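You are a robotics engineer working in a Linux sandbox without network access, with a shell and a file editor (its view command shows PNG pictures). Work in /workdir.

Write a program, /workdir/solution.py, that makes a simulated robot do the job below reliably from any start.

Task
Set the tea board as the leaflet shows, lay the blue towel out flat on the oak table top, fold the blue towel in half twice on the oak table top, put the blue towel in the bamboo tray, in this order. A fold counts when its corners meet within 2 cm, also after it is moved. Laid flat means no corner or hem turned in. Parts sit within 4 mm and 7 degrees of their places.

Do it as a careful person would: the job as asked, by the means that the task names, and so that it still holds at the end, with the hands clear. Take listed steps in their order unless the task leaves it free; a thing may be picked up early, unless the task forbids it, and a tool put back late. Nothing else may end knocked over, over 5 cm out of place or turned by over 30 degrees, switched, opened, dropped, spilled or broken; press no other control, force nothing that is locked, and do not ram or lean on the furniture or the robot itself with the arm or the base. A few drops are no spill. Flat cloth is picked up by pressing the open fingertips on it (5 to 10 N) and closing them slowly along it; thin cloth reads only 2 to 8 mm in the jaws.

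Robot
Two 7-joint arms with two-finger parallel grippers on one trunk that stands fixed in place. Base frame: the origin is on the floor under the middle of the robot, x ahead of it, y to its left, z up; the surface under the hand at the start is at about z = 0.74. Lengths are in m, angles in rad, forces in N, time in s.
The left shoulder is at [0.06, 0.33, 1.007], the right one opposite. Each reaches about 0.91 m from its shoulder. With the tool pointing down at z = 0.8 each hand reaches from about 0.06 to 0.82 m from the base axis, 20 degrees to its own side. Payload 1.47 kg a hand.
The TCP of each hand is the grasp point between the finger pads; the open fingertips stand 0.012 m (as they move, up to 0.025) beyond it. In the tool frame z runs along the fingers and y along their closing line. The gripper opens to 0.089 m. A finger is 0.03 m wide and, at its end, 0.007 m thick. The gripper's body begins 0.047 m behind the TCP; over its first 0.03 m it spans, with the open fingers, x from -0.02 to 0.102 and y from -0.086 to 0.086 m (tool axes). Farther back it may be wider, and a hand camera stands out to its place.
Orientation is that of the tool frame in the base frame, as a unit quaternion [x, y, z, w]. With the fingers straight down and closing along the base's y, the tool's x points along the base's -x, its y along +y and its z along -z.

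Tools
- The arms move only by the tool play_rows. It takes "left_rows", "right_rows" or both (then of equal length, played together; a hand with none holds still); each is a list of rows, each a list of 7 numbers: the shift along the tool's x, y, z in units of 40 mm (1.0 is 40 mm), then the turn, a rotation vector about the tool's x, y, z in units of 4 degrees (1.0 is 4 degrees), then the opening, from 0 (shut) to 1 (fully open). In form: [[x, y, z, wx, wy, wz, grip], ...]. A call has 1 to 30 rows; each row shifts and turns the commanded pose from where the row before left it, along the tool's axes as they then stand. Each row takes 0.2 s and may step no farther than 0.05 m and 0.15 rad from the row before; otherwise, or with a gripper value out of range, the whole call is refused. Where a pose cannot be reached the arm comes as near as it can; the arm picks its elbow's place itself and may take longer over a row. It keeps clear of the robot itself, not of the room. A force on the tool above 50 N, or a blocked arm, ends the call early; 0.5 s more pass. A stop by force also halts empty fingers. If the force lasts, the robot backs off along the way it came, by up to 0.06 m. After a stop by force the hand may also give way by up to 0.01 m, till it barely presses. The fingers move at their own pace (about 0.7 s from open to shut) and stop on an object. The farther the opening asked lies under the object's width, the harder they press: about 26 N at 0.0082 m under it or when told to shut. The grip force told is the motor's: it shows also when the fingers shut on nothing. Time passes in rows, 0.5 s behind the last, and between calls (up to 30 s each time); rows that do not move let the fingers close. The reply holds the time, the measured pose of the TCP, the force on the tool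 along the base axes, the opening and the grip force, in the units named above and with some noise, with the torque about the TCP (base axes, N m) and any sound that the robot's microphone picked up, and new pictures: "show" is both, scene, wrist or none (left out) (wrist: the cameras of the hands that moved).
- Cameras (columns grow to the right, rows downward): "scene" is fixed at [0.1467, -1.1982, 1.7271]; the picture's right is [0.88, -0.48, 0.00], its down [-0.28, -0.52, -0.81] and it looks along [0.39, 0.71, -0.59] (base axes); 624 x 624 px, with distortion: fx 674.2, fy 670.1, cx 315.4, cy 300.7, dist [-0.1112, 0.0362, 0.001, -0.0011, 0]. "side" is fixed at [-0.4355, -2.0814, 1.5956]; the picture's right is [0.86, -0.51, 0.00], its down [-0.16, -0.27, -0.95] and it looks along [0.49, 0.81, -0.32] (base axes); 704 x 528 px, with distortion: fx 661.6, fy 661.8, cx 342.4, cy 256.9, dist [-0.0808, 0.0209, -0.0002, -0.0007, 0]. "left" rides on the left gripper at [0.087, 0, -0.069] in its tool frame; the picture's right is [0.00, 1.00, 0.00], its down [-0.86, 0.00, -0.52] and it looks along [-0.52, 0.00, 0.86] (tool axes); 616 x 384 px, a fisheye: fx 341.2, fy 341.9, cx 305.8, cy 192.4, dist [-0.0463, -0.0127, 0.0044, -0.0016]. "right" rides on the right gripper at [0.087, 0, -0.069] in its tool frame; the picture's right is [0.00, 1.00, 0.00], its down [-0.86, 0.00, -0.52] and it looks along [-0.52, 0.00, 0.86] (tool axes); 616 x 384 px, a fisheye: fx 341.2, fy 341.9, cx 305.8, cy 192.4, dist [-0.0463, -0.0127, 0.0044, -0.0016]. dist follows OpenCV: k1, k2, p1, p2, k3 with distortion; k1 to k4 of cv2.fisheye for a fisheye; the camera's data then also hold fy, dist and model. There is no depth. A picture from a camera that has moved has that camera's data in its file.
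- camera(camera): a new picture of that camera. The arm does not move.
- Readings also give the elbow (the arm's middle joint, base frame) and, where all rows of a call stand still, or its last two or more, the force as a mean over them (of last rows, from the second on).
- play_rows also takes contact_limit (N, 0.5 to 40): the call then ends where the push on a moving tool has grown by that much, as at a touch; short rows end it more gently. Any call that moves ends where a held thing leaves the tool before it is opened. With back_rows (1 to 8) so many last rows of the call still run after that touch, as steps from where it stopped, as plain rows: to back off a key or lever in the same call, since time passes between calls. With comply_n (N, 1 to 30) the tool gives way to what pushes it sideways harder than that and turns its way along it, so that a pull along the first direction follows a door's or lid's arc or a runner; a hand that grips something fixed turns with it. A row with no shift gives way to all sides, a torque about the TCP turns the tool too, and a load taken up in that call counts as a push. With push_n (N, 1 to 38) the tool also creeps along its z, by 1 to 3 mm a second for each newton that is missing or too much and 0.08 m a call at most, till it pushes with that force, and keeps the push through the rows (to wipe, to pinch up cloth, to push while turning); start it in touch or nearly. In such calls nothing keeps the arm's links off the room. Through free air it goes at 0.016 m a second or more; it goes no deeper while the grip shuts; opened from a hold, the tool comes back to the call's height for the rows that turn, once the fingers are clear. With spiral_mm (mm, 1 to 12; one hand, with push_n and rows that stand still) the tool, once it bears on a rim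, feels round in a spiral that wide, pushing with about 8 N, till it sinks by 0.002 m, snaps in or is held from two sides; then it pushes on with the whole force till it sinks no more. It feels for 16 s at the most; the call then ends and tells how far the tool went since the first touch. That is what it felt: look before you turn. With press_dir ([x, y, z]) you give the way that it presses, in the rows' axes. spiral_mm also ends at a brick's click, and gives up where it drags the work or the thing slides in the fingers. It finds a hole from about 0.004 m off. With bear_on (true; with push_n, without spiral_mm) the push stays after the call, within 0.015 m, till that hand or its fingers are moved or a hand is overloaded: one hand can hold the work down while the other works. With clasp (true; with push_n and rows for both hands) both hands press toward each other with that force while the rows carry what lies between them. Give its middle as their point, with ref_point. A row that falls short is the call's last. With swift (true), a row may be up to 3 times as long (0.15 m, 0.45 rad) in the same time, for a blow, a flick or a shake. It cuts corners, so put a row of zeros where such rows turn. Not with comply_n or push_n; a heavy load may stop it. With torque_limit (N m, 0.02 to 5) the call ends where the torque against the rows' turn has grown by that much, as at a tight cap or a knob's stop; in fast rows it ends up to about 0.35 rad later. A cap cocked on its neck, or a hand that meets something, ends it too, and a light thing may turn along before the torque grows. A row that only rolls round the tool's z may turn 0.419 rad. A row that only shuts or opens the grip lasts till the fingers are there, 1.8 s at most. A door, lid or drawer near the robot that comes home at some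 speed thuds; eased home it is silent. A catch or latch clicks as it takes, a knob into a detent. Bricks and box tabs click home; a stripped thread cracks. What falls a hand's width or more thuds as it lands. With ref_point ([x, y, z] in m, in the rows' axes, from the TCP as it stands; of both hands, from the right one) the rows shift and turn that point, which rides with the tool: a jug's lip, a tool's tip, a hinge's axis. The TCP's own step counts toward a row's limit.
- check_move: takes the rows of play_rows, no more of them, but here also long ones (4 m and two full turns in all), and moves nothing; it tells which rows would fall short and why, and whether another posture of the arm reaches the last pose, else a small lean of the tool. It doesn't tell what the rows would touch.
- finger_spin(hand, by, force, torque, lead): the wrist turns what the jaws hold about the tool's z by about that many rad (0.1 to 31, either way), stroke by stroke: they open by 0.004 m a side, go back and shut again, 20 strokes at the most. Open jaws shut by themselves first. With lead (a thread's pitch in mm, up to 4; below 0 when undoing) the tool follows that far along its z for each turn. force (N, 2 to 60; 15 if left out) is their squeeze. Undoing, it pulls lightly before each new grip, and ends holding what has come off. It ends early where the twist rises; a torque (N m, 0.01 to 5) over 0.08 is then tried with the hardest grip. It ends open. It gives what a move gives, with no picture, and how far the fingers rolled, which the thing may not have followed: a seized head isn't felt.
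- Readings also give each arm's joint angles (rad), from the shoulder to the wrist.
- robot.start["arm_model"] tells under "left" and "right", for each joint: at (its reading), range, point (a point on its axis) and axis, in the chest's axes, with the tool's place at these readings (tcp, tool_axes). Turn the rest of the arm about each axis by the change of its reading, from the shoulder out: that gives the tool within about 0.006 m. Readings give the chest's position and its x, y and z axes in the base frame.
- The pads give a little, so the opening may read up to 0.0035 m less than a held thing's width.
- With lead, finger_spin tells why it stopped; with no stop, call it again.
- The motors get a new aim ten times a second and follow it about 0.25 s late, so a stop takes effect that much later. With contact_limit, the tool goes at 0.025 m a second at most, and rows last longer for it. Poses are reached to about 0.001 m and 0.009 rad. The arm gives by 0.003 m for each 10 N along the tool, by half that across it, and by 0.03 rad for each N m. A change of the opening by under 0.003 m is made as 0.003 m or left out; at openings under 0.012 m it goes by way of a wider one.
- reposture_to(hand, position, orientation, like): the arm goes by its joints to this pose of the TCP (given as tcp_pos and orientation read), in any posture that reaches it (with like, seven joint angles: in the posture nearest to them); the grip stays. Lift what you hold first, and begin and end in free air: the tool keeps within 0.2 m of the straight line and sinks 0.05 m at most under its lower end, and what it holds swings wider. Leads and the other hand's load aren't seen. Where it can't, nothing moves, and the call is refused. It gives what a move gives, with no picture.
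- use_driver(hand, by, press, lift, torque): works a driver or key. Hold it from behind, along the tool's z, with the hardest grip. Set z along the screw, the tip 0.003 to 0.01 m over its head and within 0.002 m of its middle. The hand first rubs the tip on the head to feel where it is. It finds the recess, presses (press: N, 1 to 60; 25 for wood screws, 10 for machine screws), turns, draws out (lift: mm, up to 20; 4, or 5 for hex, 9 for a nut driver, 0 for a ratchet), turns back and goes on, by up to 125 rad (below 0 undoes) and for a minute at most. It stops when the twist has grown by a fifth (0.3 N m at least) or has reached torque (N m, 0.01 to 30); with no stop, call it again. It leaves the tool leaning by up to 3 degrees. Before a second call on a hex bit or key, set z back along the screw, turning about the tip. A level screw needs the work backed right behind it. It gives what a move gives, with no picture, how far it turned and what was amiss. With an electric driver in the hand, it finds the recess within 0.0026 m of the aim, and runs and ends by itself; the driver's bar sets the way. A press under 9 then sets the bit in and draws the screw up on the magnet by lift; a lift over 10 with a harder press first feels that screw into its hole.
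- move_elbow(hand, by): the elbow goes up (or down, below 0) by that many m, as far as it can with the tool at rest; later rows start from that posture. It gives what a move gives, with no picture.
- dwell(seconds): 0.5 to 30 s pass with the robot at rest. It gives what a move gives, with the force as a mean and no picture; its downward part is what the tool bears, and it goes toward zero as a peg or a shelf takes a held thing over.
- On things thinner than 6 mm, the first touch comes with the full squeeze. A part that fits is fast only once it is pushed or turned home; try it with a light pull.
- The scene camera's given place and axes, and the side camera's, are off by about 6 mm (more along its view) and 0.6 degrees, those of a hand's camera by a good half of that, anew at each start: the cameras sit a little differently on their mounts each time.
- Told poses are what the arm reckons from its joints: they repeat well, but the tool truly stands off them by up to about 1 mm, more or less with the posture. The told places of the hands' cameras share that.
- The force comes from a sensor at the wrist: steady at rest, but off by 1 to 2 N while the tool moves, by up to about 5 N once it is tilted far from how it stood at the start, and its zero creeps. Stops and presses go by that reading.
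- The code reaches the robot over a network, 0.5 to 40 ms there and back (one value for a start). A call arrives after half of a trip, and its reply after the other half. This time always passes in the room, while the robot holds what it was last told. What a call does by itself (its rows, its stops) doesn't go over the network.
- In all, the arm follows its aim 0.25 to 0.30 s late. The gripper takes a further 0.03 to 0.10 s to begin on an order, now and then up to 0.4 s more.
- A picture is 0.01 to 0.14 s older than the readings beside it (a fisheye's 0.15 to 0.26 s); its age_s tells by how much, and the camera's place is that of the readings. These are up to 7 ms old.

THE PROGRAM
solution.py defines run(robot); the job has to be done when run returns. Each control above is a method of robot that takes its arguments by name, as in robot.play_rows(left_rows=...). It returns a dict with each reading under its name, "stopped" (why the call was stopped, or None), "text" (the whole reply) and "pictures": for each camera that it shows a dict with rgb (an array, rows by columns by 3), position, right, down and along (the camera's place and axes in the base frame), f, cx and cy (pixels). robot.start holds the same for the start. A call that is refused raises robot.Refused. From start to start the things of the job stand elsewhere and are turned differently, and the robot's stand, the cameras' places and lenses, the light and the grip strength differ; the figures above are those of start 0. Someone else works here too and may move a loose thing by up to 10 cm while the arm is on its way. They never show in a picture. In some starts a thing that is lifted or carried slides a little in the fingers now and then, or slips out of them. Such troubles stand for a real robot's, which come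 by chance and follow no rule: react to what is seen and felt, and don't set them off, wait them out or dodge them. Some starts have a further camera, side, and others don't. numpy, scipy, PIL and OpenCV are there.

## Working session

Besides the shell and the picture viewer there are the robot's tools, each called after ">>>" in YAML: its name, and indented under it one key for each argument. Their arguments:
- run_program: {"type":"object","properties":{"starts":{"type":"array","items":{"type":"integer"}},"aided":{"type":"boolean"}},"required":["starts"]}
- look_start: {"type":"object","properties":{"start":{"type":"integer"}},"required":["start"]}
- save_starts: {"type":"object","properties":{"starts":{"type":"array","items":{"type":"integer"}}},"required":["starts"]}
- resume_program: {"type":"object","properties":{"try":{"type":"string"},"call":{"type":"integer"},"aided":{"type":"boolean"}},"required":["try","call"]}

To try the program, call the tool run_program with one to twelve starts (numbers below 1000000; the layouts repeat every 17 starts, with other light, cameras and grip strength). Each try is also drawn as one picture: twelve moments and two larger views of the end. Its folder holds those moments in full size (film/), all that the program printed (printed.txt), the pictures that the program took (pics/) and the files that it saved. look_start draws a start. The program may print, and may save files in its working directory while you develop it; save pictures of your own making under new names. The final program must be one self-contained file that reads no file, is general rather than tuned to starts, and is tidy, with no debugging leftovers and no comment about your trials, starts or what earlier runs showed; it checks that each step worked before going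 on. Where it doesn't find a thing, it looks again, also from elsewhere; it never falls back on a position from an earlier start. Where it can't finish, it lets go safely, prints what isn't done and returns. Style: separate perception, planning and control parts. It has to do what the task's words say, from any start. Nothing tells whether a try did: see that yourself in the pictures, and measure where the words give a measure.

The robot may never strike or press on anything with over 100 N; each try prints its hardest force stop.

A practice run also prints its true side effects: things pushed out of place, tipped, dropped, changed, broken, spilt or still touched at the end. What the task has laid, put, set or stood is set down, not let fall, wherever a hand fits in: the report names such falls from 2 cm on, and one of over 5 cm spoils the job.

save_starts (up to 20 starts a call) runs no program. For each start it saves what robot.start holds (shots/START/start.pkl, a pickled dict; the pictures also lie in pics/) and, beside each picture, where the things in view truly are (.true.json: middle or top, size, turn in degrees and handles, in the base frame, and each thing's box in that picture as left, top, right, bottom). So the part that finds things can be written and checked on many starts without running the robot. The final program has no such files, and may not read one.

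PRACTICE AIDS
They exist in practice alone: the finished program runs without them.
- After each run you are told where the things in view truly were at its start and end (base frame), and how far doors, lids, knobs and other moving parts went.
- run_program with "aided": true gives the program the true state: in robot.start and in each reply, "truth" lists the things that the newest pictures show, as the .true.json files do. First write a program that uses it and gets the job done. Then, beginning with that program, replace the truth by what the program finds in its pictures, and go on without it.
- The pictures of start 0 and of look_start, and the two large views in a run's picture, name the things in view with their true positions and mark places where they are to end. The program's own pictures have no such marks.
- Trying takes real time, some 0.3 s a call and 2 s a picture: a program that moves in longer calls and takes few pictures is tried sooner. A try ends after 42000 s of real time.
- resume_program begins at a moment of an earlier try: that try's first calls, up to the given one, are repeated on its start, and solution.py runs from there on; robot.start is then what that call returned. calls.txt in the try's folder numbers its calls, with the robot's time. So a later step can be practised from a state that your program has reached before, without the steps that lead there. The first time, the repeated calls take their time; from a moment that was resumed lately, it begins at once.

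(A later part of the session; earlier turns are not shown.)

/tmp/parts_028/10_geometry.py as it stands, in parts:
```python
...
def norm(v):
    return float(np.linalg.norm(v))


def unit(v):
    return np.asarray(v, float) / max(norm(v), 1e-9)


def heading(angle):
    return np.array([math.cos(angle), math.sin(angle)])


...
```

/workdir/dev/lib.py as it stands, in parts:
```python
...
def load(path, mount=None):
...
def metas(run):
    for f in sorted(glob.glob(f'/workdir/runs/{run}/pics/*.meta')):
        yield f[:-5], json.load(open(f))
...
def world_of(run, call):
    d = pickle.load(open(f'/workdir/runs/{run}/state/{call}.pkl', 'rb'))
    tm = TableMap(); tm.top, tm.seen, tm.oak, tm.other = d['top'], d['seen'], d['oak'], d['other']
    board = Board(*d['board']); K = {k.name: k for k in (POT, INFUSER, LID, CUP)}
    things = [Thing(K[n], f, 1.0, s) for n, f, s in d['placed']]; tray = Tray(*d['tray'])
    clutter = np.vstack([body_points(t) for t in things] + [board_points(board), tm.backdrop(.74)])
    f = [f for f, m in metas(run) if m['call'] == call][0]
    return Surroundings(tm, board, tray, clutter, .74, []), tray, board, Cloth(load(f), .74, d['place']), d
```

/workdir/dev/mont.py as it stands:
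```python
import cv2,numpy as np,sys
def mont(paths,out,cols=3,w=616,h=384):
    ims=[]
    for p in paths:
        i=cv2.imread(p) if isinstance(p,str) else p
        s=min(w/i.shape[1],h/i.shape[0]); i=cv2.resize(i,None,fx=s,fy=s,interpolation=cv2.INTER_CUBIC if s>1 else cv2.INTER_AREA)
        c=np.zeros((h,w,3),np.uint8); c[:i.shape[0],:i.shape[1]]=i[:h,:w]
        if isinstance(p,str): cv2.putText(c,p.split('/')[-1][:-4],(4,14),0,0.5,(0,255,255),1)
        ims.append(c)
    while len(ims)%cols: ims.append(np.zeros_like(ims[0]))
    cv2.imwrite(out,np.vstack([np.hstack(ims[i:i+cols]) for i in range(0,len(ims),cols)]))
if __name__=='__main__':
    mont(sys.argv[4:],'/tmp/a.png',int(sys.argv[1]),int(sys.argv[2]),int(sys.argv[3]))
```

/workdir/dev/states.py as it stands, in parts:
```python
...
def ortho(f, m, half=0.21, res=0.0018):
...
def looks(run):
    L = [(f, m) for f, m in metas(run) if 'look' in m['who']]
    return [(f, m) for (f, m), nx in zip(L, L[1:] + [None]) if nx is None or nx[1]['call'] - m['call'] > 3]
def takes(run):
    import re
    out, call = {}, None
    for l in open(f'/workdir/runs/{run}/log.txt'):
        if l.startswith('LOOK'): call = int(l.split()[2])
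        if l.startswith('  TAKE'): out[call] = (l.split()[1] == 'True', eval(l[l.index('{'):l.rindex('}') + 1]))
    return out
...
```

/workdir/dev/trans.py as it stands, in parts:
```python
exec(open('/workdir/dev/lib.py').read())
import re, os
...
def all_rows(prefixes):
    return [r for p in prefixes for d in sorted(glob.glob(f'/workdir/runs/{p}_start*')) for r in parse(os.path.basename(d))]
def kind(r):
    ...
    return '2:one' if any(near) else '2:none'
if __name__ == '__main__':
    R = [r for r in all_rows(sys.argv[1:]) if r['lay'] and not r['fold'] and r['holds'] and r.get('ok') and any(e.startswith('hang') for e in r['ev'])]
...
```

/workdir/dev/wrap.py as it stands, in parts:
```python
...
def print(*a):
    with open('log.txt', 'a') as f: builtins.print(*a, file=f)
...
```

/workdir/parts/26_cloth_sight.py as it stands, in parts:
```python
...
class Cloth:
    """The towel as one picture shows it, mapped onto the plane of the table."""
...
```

View /tmp/a.png

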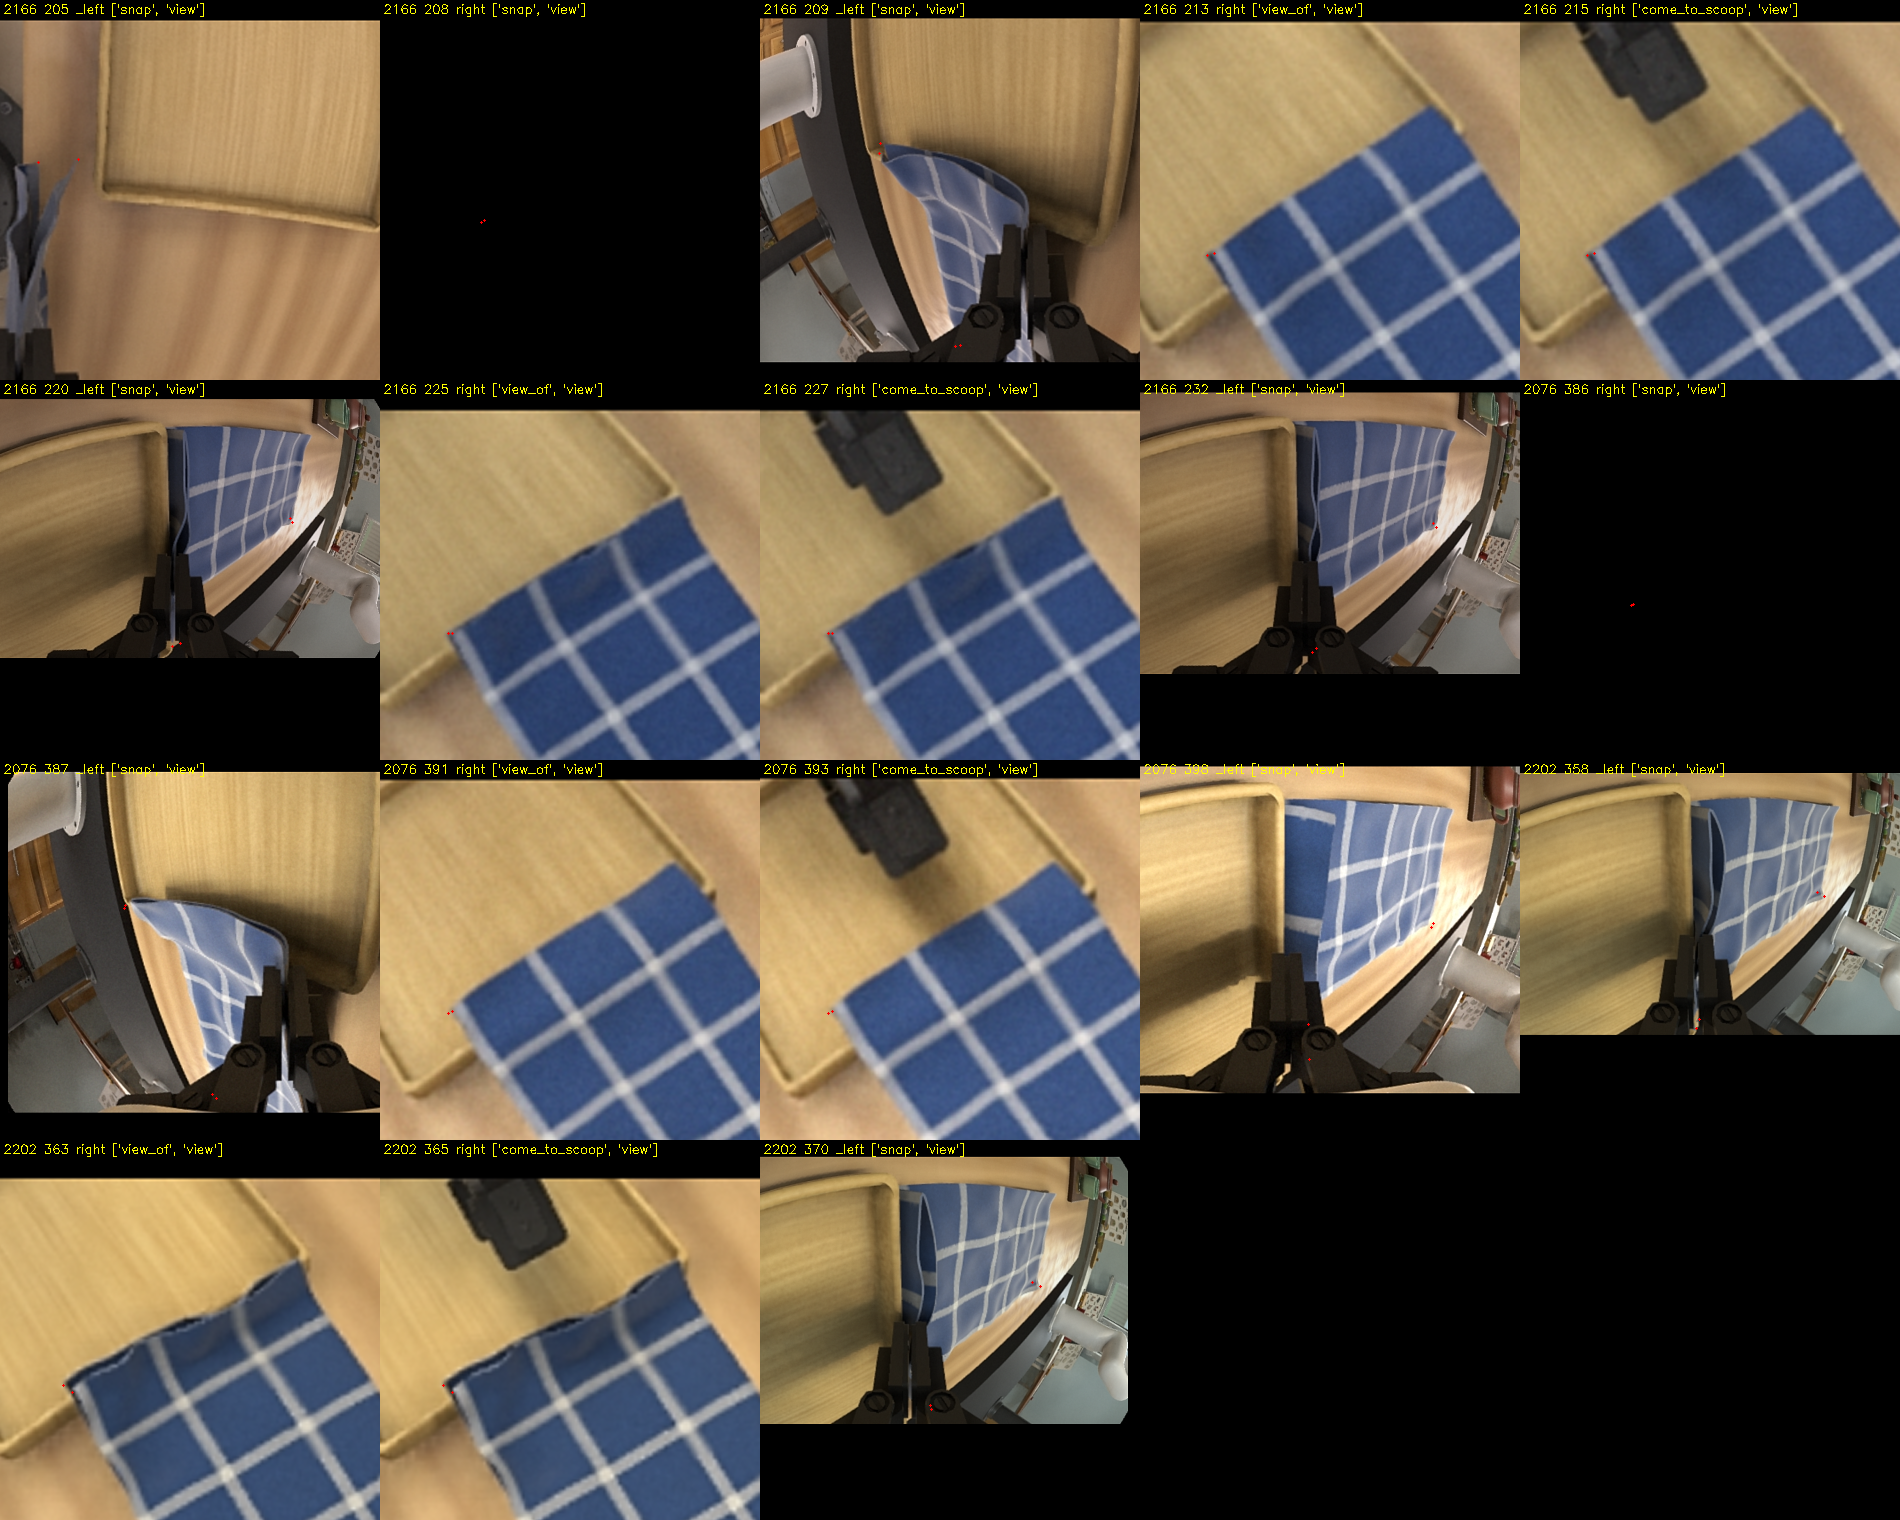

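```bash
cd /workdir; python3 - <<'E'
exec(open('/workdir/dev/states.py').read().split("if __name__")[0])
ims=[]
for run in ('045_start2220',):
    T=takes(run)
    for f,m in looks(run)[1:21]:
        im,px,_=ortho(f,m,half=0.19,res=0.001)
        if m['call'] in T:
            ok,holds=T[m['call']]
            for h,(p,d,*_) in holds.items():
                p=np.array(p); w=heading(math.radians(d)); cv2.line(im,px(p-.012*w),px(p+.036*w),(0,255,0),1)
        ims.append(im)
mont(ims,'/tmp/a.png',5,380,380)
E
grep -E "^LOOK" runs/045_start2220/log.txt | sed -e 's/ t [0-9]* real.*| / /' -e 's/d01.*d13 [0-9]*//' | cut -c1-160 | head -22
```

```text
LOOK call 157 open 0.34 top 0.800   [[0.495, 0.136, 0.748], [0.493, 0.02, 0.741], [0.334, 0.013, 0.741], [0.443, 0.21, 0.741]]
LOOK call 176 open 0.96 top 0.756   [[0.541, 0.158, 0.756], [0.52, -0.127, 0.743], [0.231, -0.112, 0.738], [0.287, 0.124, 0.742]]
LOOK call 183 open 0.97 top 0.755   [[0.526, 0.168, 0.755], [0.513, -0.12, 0.742], [0.228, -0.112, 0.731], [0.269, 0.124, 0.742]]
LOOK call 190 open 0.95 top 0.756   [[0.512, 0.151, 0.756], [0.496, -0.136, 0.742], [0.226, -0.127, 0.714], [0.256, 0.114, 0.742]]
LOOK call 197 open 0.95 top 0.756   [[0.512, 0.151, 0.756], [0.496, -0.136, 0.742], [0.225, -0.127, 0.714], [0.256, 0.114, 0.742]]
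LOOK call 204 open 0.95 top 0.756   [[0.512, 0.151, 0.756], [0.496, -0.136, 0.742], [0.226, -0.127, 0.714], [0.256, 0.114, 0.742]]
LOOK call 211 open 0.90 top 0.755   [[0.498, 0.163, 0.755], [0.477, -0.125, 0.742], [0.228, -0.111, 0.697], [0.238, 0.134, 0.742]]
LOOK call 229 open 0.98 top 0.754   [[0.662, 0.179, 0.746], [0.666, -0.114, 0.743], [0.379, -0.132, 0.741], [0.399, 0.12, 0.741]]
LOOK call 236 open 0.99 top 0.752   [[0.639, 0.199, 0.746], [0.647, -0.095, 0.742], [0.359, -0.113, 0.741], [0.377, 0.14, 0.741]]
LOOK call 256 open 0.98 top 0.756   [[0.674, 0.179, 0.753], [0.665, -0.108, 0.742], [0.38, -0.117, 0.741], [0.397, 0.14, 0.741]]
LOOK call 263 open 0.99 top 0.752   [[0.653, 0.2, 0.752], [0.647, -0.091, 0.742], [0.361, -0.096, 0.741], [0.378, 0.162, 0.741]]
LOOK call 283 open 0.97 top 0.754   [[0.671, 0.176, 0.754], [0.66, -0.111, 0.746], [0.373, -0.114, 0.741], [0.393, 0.144, 0.741]]
LOOK call 290 open 0.98 top 0.753   [[0.644, 0.205, 0.753], [0.635, -0.085, 0.745], [0.348, -0.086, 0.741], [0.368, 0.172, 0.741]]
LOOK call 308 open 0.98 top 0.755   [[0.669, 0.18, 0.755], [0.663, -0.104, 0.743], [0.378, -0.112, 0.741], [0.395, 0.147, 0.741]]
LOOK call 315 open 0.97 top 0.754   [[0.651, 0.201, 0.754], [0.647, -0.089, 0.742], [0.359, -0.092, 0.741], [0.377, 0.166, 0.741]]
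LOOK call 333 open 0.87 top 0.757   [[0.317, 0.168, 0.755], [0.284, -0.121, 0.753], [0.556, -0.1, 0.751], [0.509, 0.155, 0.757]]
LOOK call 351 open 0.89 top 0.757   [[0.321, 0.173, 0.746], [0.28, -0.116, 0.753], [0.552, -0.093, 0.751], [0.51, 0.164, 0.757]]
LOOK call 369 open 0.96 top 0.757   [[0.376, -0.111, 0.741], [0.66, -0.109, 0.755], [0.672, 0.173, 0.743], [0.42, 0.162, 0.757]]
LOOK call 376 open 0.97 top 0.760   [[0.368, -0.102, 0.741], [0.653, -0.105, 0.756], [0.67, 0.179, 0.742], [0.397, 0.183, 0.76]]
LOOK call 393 open 0.37 top 0.786   [[0.351, -0.035, 0.749], [0.293, -0.284, 0.763], [0.377, -0.116, 0.741], [0.468, -0.009, 0.741]]
LOOK call 412 open 0.45 top 0.772   [[0.49, 0.062, 0.741], [0.632, -0.163, 0.763], [0.472, -0.029, 0.757], [0.64, 0.144, 0.741]]
```

View /tmp/a.png

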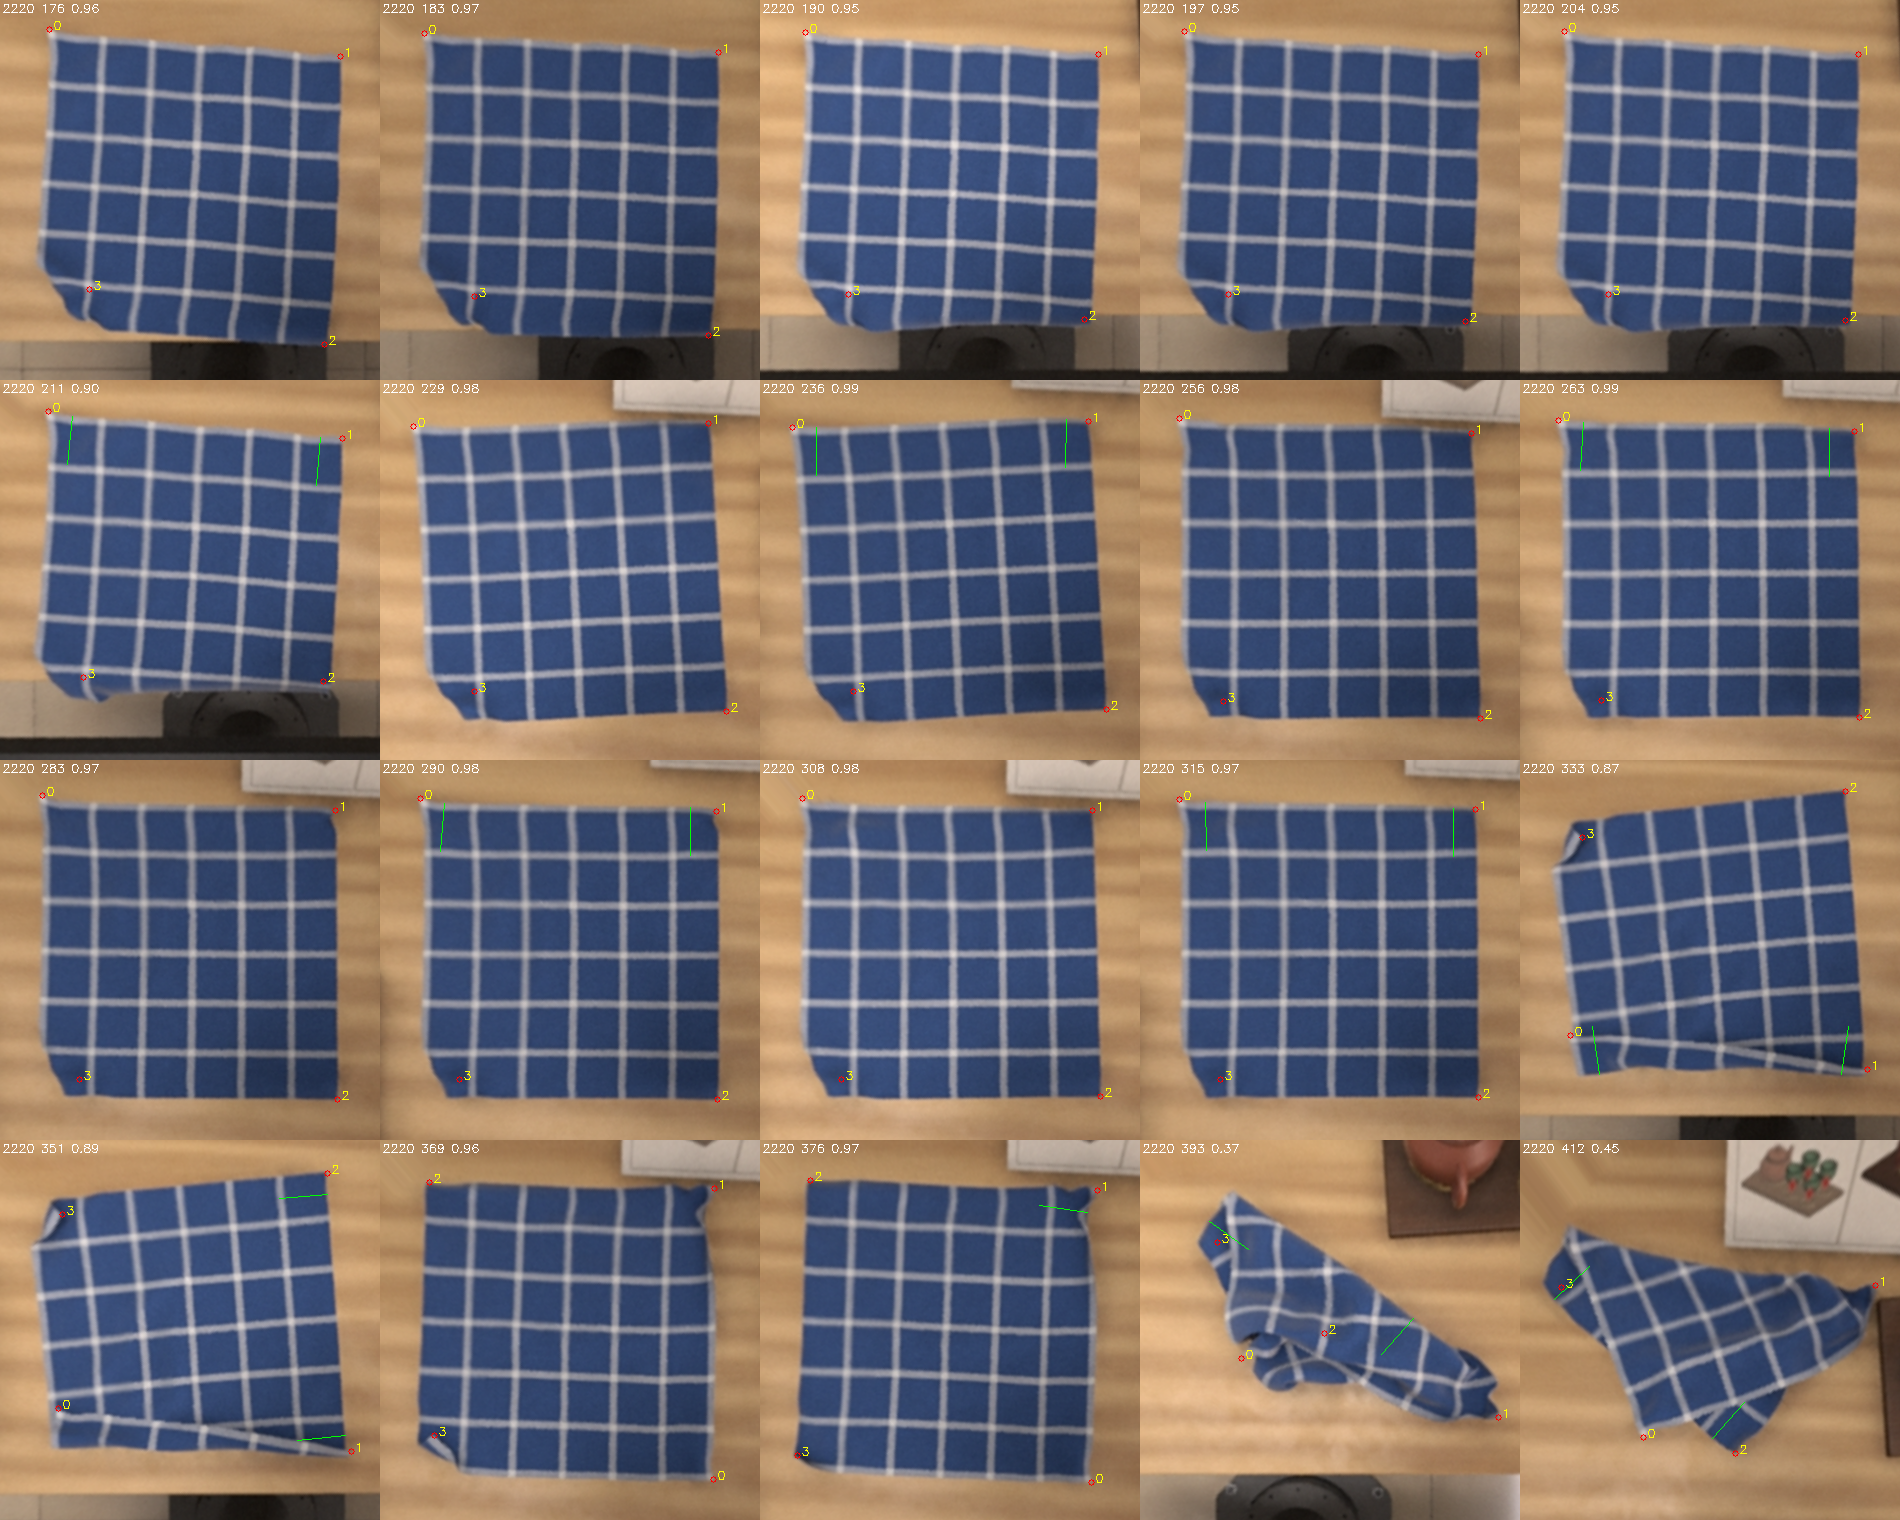

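```bash
cd /workdir; grep -h PROBE runs/045_start*/log.txt | cut -c1-175; cat > dev/stacks.py <<'E'
exec(open('/workdir/dev/lib.py').read())
import os
def stacks(prefixes):
    for p in prefixes:
        for d in sorted(glob.glob(f'/workdir/runs/{p}_start*')):
            last = None
            for l in open(d + '/log.txt'):
                if l.startswith('LOOK'): last = l
                if l.startswith(('FOLD2', 'STOWED')) and '[[' in l and last and 'sides' in last:
                    C = np.array(eval(l[l.index('[['):])); D = 1000 * np.linalg.norm(C[:, None] - C, axis=-1).max()
                    if D < 60: yield os.path.basename(d), int(last.split()[2]), l.split()[0], C, D
if __name__ == '__main__':
    for run, call, tag, C, D in stacks(sys.argv[1:]):
        f = [f for f, m in metas(run) if m['call'] == call][0]; d = pickle.load(open(f'/workdir/runs/{run}/state/{call}.pkl', 'rb'))
        floor = .74 + .005 * (tag == 'STOWED'); c = Cloth(load(f), floor + .006, C.mean(0))
        if not c.frame: continue
        e = c.frame.corners; i = np.argmin(np.linalg.norm(e - C[:, :2].mean(0), axis=1)); o = e[i]
        s = sorted([e[i - 1] - o, e[(i + 1) % 4] - o], key=lambda v: -abs(v[1])); u, v = unit(s[0]), unit(s[1]); C = C[np.argsort(C[:, 2])]
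        print(run[:3], run[9:], tag[:5], 'D %4.1f' % D, 'len2 %3.0f len1 %3.0f gap %2.0f rag %2.0f' % (1000 * norm(s[0]), 1000 * norm(s[1]), 1000 * c.frame.gaps[i], 1000 * c.frame.ragged),
              ' | '.join('%3.0f %3.0f z%2.0f' % (1000 * (p[:2] - o) @ u, 1000 * (p[:2] - o) @ v, 1000 * (p[2] - floor)) for p in C))
E
python3 dev/stacks.py 038 039 045
```

```text
PROBE [0.4283, -0.1214] 0.827 -0.60/5.6/[0, 0] 1.60/5.5/[2, -1] 3.70/5.1/[-4, 6] 3.50/5.1/[1, -9] D 17.7 open 0.27 top 0.757  d01 10 d12 17 d23 16 d30 18 d02 15 d13 16 [[0.438
PROBE [0.2762, -0.0798] 0.792 -0.50/7.2/[0, 0] 0.70/6.0/[1, 2] 3.50/3.7/[3, 3] 3.50/4.5/[-4, -5] D 26.8 open 0.27 top 0.759  d01 4 d12 27 d23 14 d30 13 d02 25 d13 14 [[0.277, 
PROBE [0.291, 0.0849] 0.765 -0.90/5.1/[0, 0] 2.40/4.7/[2, 6] 3.80/4.5/[-1, -2] 3.10/4.2/[-2, -4] D 16.8 open 0.26 top 0.759  d01 17 d12 10 d23 15 d30 2 d02 16 d13 17 [[0.297, 
PROBE [0.3281, -0.0099] 0.773 -0.80/5.1/[3, 1] 2.90/4.5/[5, 2] 3.80/4.6/[-7, 3] 2.90/5.2/[2, -1] D 11.3 open 0.26 top 0.758  d01 11 d12 5 d23 4 d30 7 d02 9 d13 6 [[0.33, -0.01
PROBE [0.3283, -0.0195] 0.79 -0.70/5.5/[-3, -1] 1.80/5.0/[6, 4] 3.70/4.6/[-1, 3] 3.50/5.0/[1, -9] D 15.8 open 0.26 top 0.764  d01 12 d12 12 d23 16 d30 7 d02 15 d13 13 [[0.335,
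PROBE [0.2919, 0.0292] 0.769 -0.40/5.6/[4, 0] 2.40/4.4/[-3, 3] 3.80/5.6/[2, -1] 3.70/4.5/[1, -7] D 20.9 open 0.27 top 0.761  d01 6 d12 21 d23 9 d30 10 d02 16 d13 13 [[0.296, 0
PROBE [0.2902, 0.0388] 0.76 -0.50/5.5/[-3, -3] 1.70/4.3/[4, 5] 4.40/5.1/[0, 0] 3.80/5.6/[-1, -2] D 32.4 open 0.26 top 0.762  d01 25 d12 32 d23 21 d30 6 d02 18 d13 24 [[0.292, 
PROBE [0.3185, 0.0398] 0.75 -0.70/5.5/[0, 0] 2.70/4.7/[1, 2] 4.20/4.7/[1, 2] 3.40/4.7/[1, 2] D 17.5 open 0.27 top 0.758  d01 16 d12 9 d23 9 d30 12 d02 18 d13 14 [[0.327, 0.044
038 1615 FOLD2 D 14.5 len2 140 len1 147 gap  4 rag  3  -3  -1 z 2 |   3  -1 z 3 |  -0   4 z13 |   2   6 z14
038 1615 STOWE D 18.1 len2 149 len1 146 gap  4 rag  4  -2   0 z 2 |   5  -2 z 4 |   8  -1 z 9 |  14   2 z10
038 1633 FOLD2 D 22.3 len2 149 len1 149 gap  9 rag  7  12   5 z 1 |   8  -1 z 1 |  -2  18 z 7 |   2   9 z16
038 1633 STOWE D 20.0 len2 135 len1 150 gap  4 rag  3 -11   7 z 1 | -10   1 z 1 |  -8   4 z11 |   2  -2 z14
038 1669 FOLD2 D 29.1 len2 144 len1 146 gap  2 rag  4  -3   3 z 1 |  -3   2 z 3 |   0  23 z 4 |  11   2 z22
038 1669 STOWE D 32.6 len2 151 len1 145 gap  2 rag  5  -1   1 z 1 |   0  -0 z 2 |  12   9 z 8 |  25  -4 z20
038 1688 FOLD2 D  9.5 len2 148 len1 149 gap  6 rag  4   2   9 z 3 |  -1  11 z 7 |   4   3 z 8 |  -1  11 z 9
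038 1688 STOWE D  8.6 len2 143 len1 148 gap  5 rag  6   0   7 z 4 |   2   2 z 8 |  -2   4 z 9 |  -3   3 z11
038 1781 FOLD2 D 34.3 len2 150 len1 148 gap  2 rag  8  -1   3 z 1 |   5   9 z 3 |  -3  -2 z 9 |   8  31 z11
038 1781 STOWE D 33.2 len2 147 len1 146 gap  4 rag  8  -1   4 z 1 |   0  11 z 4 |   1  -1 z11 |  15  29 z14
038 1799 FOLD2 D 19.1 len2 142 len1 147 gap  6 rag  4  -1   4 z 1 |  10   2 z11 |   0  10 z18 |   5   3 z19
038 1799 STOWE D 29.3 len2 157 len1 149 gap  8 rag  7  -1   5 z 1 |  25   2 z11 |  18   4 z15 |  24   2 z16
039 1836 FOLD2 D 33.1 len2 152 len1 161 gap 10 rag 14   7  30 z 1 |   4   5 z 2 |   7  29 z 4 |  14  -2 z 5
039 1836 FOLD2 D 22.7 len2 147 len1 148 gap  4 rag  6  11   5 z 1 |   8   1 z 2 |   3   6 z17 |   1   1 z21
039 1836 STOWE D 26.6 len2 155 len1 157 gap 14 rag 10   8  13 z 2 |   5  10 z 4 |  24   1 z17 |  10  20 z22
039 1855 FOLD2 D 10.2 len2 149 len1 149 gap  3 rag  9   4   5 z 1 |   1   2 z 2 |  -2   1 z 7 |  -1  -0 z 9
039 1855 STOWE D 25.6 len2 156 len1 161 gap 20 rag 15  17  12 z 1 |   5  20 z 4 |  17   5 z 6 |  19   2 z 8
039 1893 FOLD2 D 33.6 len2 151 len1 145 gap  3 rag  9  12   6 z 1 |  -2  -1 z 4 |  14  -0 z 6 |  18  21 z21
039 1893 STOWE D 35.9 len2 153 len1 149 gap  6 rag  7  15   8 z 1 |  16   3 z 4 |   1   1 z 5 |  27  23 z20
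039 1931 FOLD2 D 14.5 len2 151 len1 145 gap  5 rag  6   9  -1 z 1 |   5  -1 z 2 |   4   0 z12 |   1   4 z12
039 1931 STOWE D 24.2 len2 148 len1 152 gap  9 rag  8   1   9 z 1 |  -1   8 z 2 |  18  -0 z13 |  14   3 z14
039 1950 FOLD2 D 14.4 len2 157 len1 150 gap  5 rag  3  11   7 z 1 |  12   2 z 3 |   2   1 z11 |  12   4 z15
039 1950 STOWE D 23.7 len2 155 len1 152 gap  5 rag  5   6   8 z 1 |   6   3 z 3 |   2   0 z12 |  22   1 z16
039 1950 FOLD2 D 21.3 len2 145 len1 147 gap  6 rag  4  -1   4 z 1 |   5  -2 z14 |   0   7 z15 |  -4  15 z19
039 1950 STOWE D 24.4 len2 154 len1 146 gap  4 rag  3  -3   3 z 1 |  20   2 z 9 |   2  -2 z15 |   7  15 z18
039 1969 FOLD2 D 13.6 len2 142 len1 144 gap  0 rag  6  -4   2 z 1 |  -6  -2 z 2 |   0   3 z11 |  -8   7 z12
039 1969 STOWE D 38.5 len2 159 len1 150 gap  6 rag  4  36  -1 z 8 |   0   8 z13 |  -1   4 z17 |  15  15 z17
039 1988 FOLD2 D 32.4 len2 152 len1 145 gap  8 rag  6   6   3 z 2 |  17  10 z 2 |   4   2 z 4 |   1  33 z13
039 2009 FOLD2 D 35.0 len2 154 len1 146 gap  4 rag  8  14  32 z 1 |  15   0 z 6 |  -3   1 z 7 |   9  22 z25
039 2009 STOWE D 31.1 len2 155 len1 144 gap  9 rag  7   8  32 z 1 |   9   3 z 9 |  -1   8 z14 |  19  25 z26
039 2028 FOLD2 D 31.1 len2 164 len1 145 gap 12 rag  7  34   7 z 5 |  28   8 z14 |   7   9 z17 |  12  18 z20
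045 2040 FOLD2 D 22.2 len2 155 len1 149 gap  9 rag  6   5   9 z 1 |  10   1 z 1 |  15   8 z18 |   1   8 z20
045 2040 STOWE D 35.9 len2 159 len1 151 gap  5 rag  4  -2   6 z 1 |   1   2 z 1 |  31   7 z15 |  14  10 z16
045 2076 FOLD2 D 31.3 len2 160 len1 148 gap  8 rag  7  23   1 z 1 |  27  -1 z 1 |  -0   7 z14 |  15   6 z14
045 2076 STOWE D 16.3 len2 154 len1 146 gap  4 rag  3  11  -1 z 2 |  13  -2 z 2 |  -0   1 z11 |  12  -0 z12
045 2094 FOLD2 D 19.3 len2 151 len1 151 gap  9 rag  6  11  10 z 1 |   8   1 z 1 |   1   7 z15 |   2   8 z18
045 2094 STOWE D 14.5 len2 150 len1 145 gap  5 rag  4   5   6 z 1 |   1   0 z 2 |  -0   3 z14 |   3   3 z15
045 2112 FOLD2 D 12.2 len2 149 len1 146 gap  3 rag  4   6   2 z 1 |   4  -3 z 3 |   2  -0 z 3 |  -1   2 z11
045 2112 STOWE D  9.1 len2 150 len1 146 gap  2 rag  4   3   1 z 1 |   1  -3 z 3 |  -0  -1 z 4 |  -0  -2 z 9
045 2112 FOLD2 D 16.2 len2 154 len1 147 gap  3 rag  3  13   6 z 1 |  15  -1 z 1 |   1   0 z 9 |  12   3 z15
045 2130 FOLD2 D 23.5 len2 156 len1 148 gap  7 rag  5  14   4 z 1 |  20   2 z 2 |   0   5 z14 |   9  -0 z14
045 2130 STOWE D 13.2 len2 156 len1 146 gap  6 rag  4   6   2 z 1 |   9   1 z 2 |   2   3 z13 |  11   1 z13
045 2130 FOLD2 D 32.4 len2 148 len1 148 gap  5 rag  4   9   3 z 1 |  13  -2 z 6 |  -8   7 z 8 |  21  17 z20
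045 2202 FOLD2 D 20.6 len2 150 len1 148 gap  3 rag  3   5  -1 z 1 |  10   6 z 2 |  -1   1 z11 |   5   9 z19
045 2202 STOWE D 17.2 len2 150 len1 146 gap  6 rag  4   3   3 z 2 |  -1  -2 z 3 |  -4  -1 z10 |   4   4 z18
```

```bash
cd /workdir; cat dev/corners.py; R=0.075 S=370 COLS=5 python3 dev/corners.py 2tail,2side 045 | tail -3
```

```text
"""corners.py TAG RUN.. : crops round the true open corner"""
import sys; sys.path.insert(0, '/workdir/dev')
from lib import *
import os
tags = sys.argv[1].split(','); ims = []; R = float(os.environ.get('R', .05)); S = int(os.environ.get('S', 370))
for run in sys.argv[2:]:
  for r in sorted(glob.glob('/workdir/runs/%s_start*' % run), key=lambda r: int(r.split('start')[1])):
    for l in open(r + '/log.txt'):
        w = l.split()
        if l.startswith('   SNAP') and w[1] in tags:
            v = load(r + '/' + w[2]); t = [t for t in v.meta['truth'] if 'towel' in t['name']]
            if not t: continue
            C = np.array(t[0]['own_corners']); D = 1000 * np.linalg.norm(C[:, None] - C, axis=-1).max()
            if D > 60: continue
            im = crop(v, np.median(C, 0), R, [], S, '%s %s %.0f' % (r.split('start')[1], w[1], D))
            im = (255 * (im / 255.) ** 0.7).astype(np.uint8)
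            px = v.project(np.median(C, 0)); rr = R / norm(v.place - np.median(C, 0)) * 345; k = S / 2 / rr
            for i, p in enumerate(v.project(C)): cv2.circle(im, (int((p[0] - px[0] + rr) * k), int((p[1] - px[1] + rr) * k)), 3, [(0, 0, 255), (0, 255, 0), (0, 255, 255), (255, 0, 255)][i], 1)
            ims.append(im)
mont(ims, '/tmp/a.png', int(os.environ.get('COLS', 5)), S, S)
```

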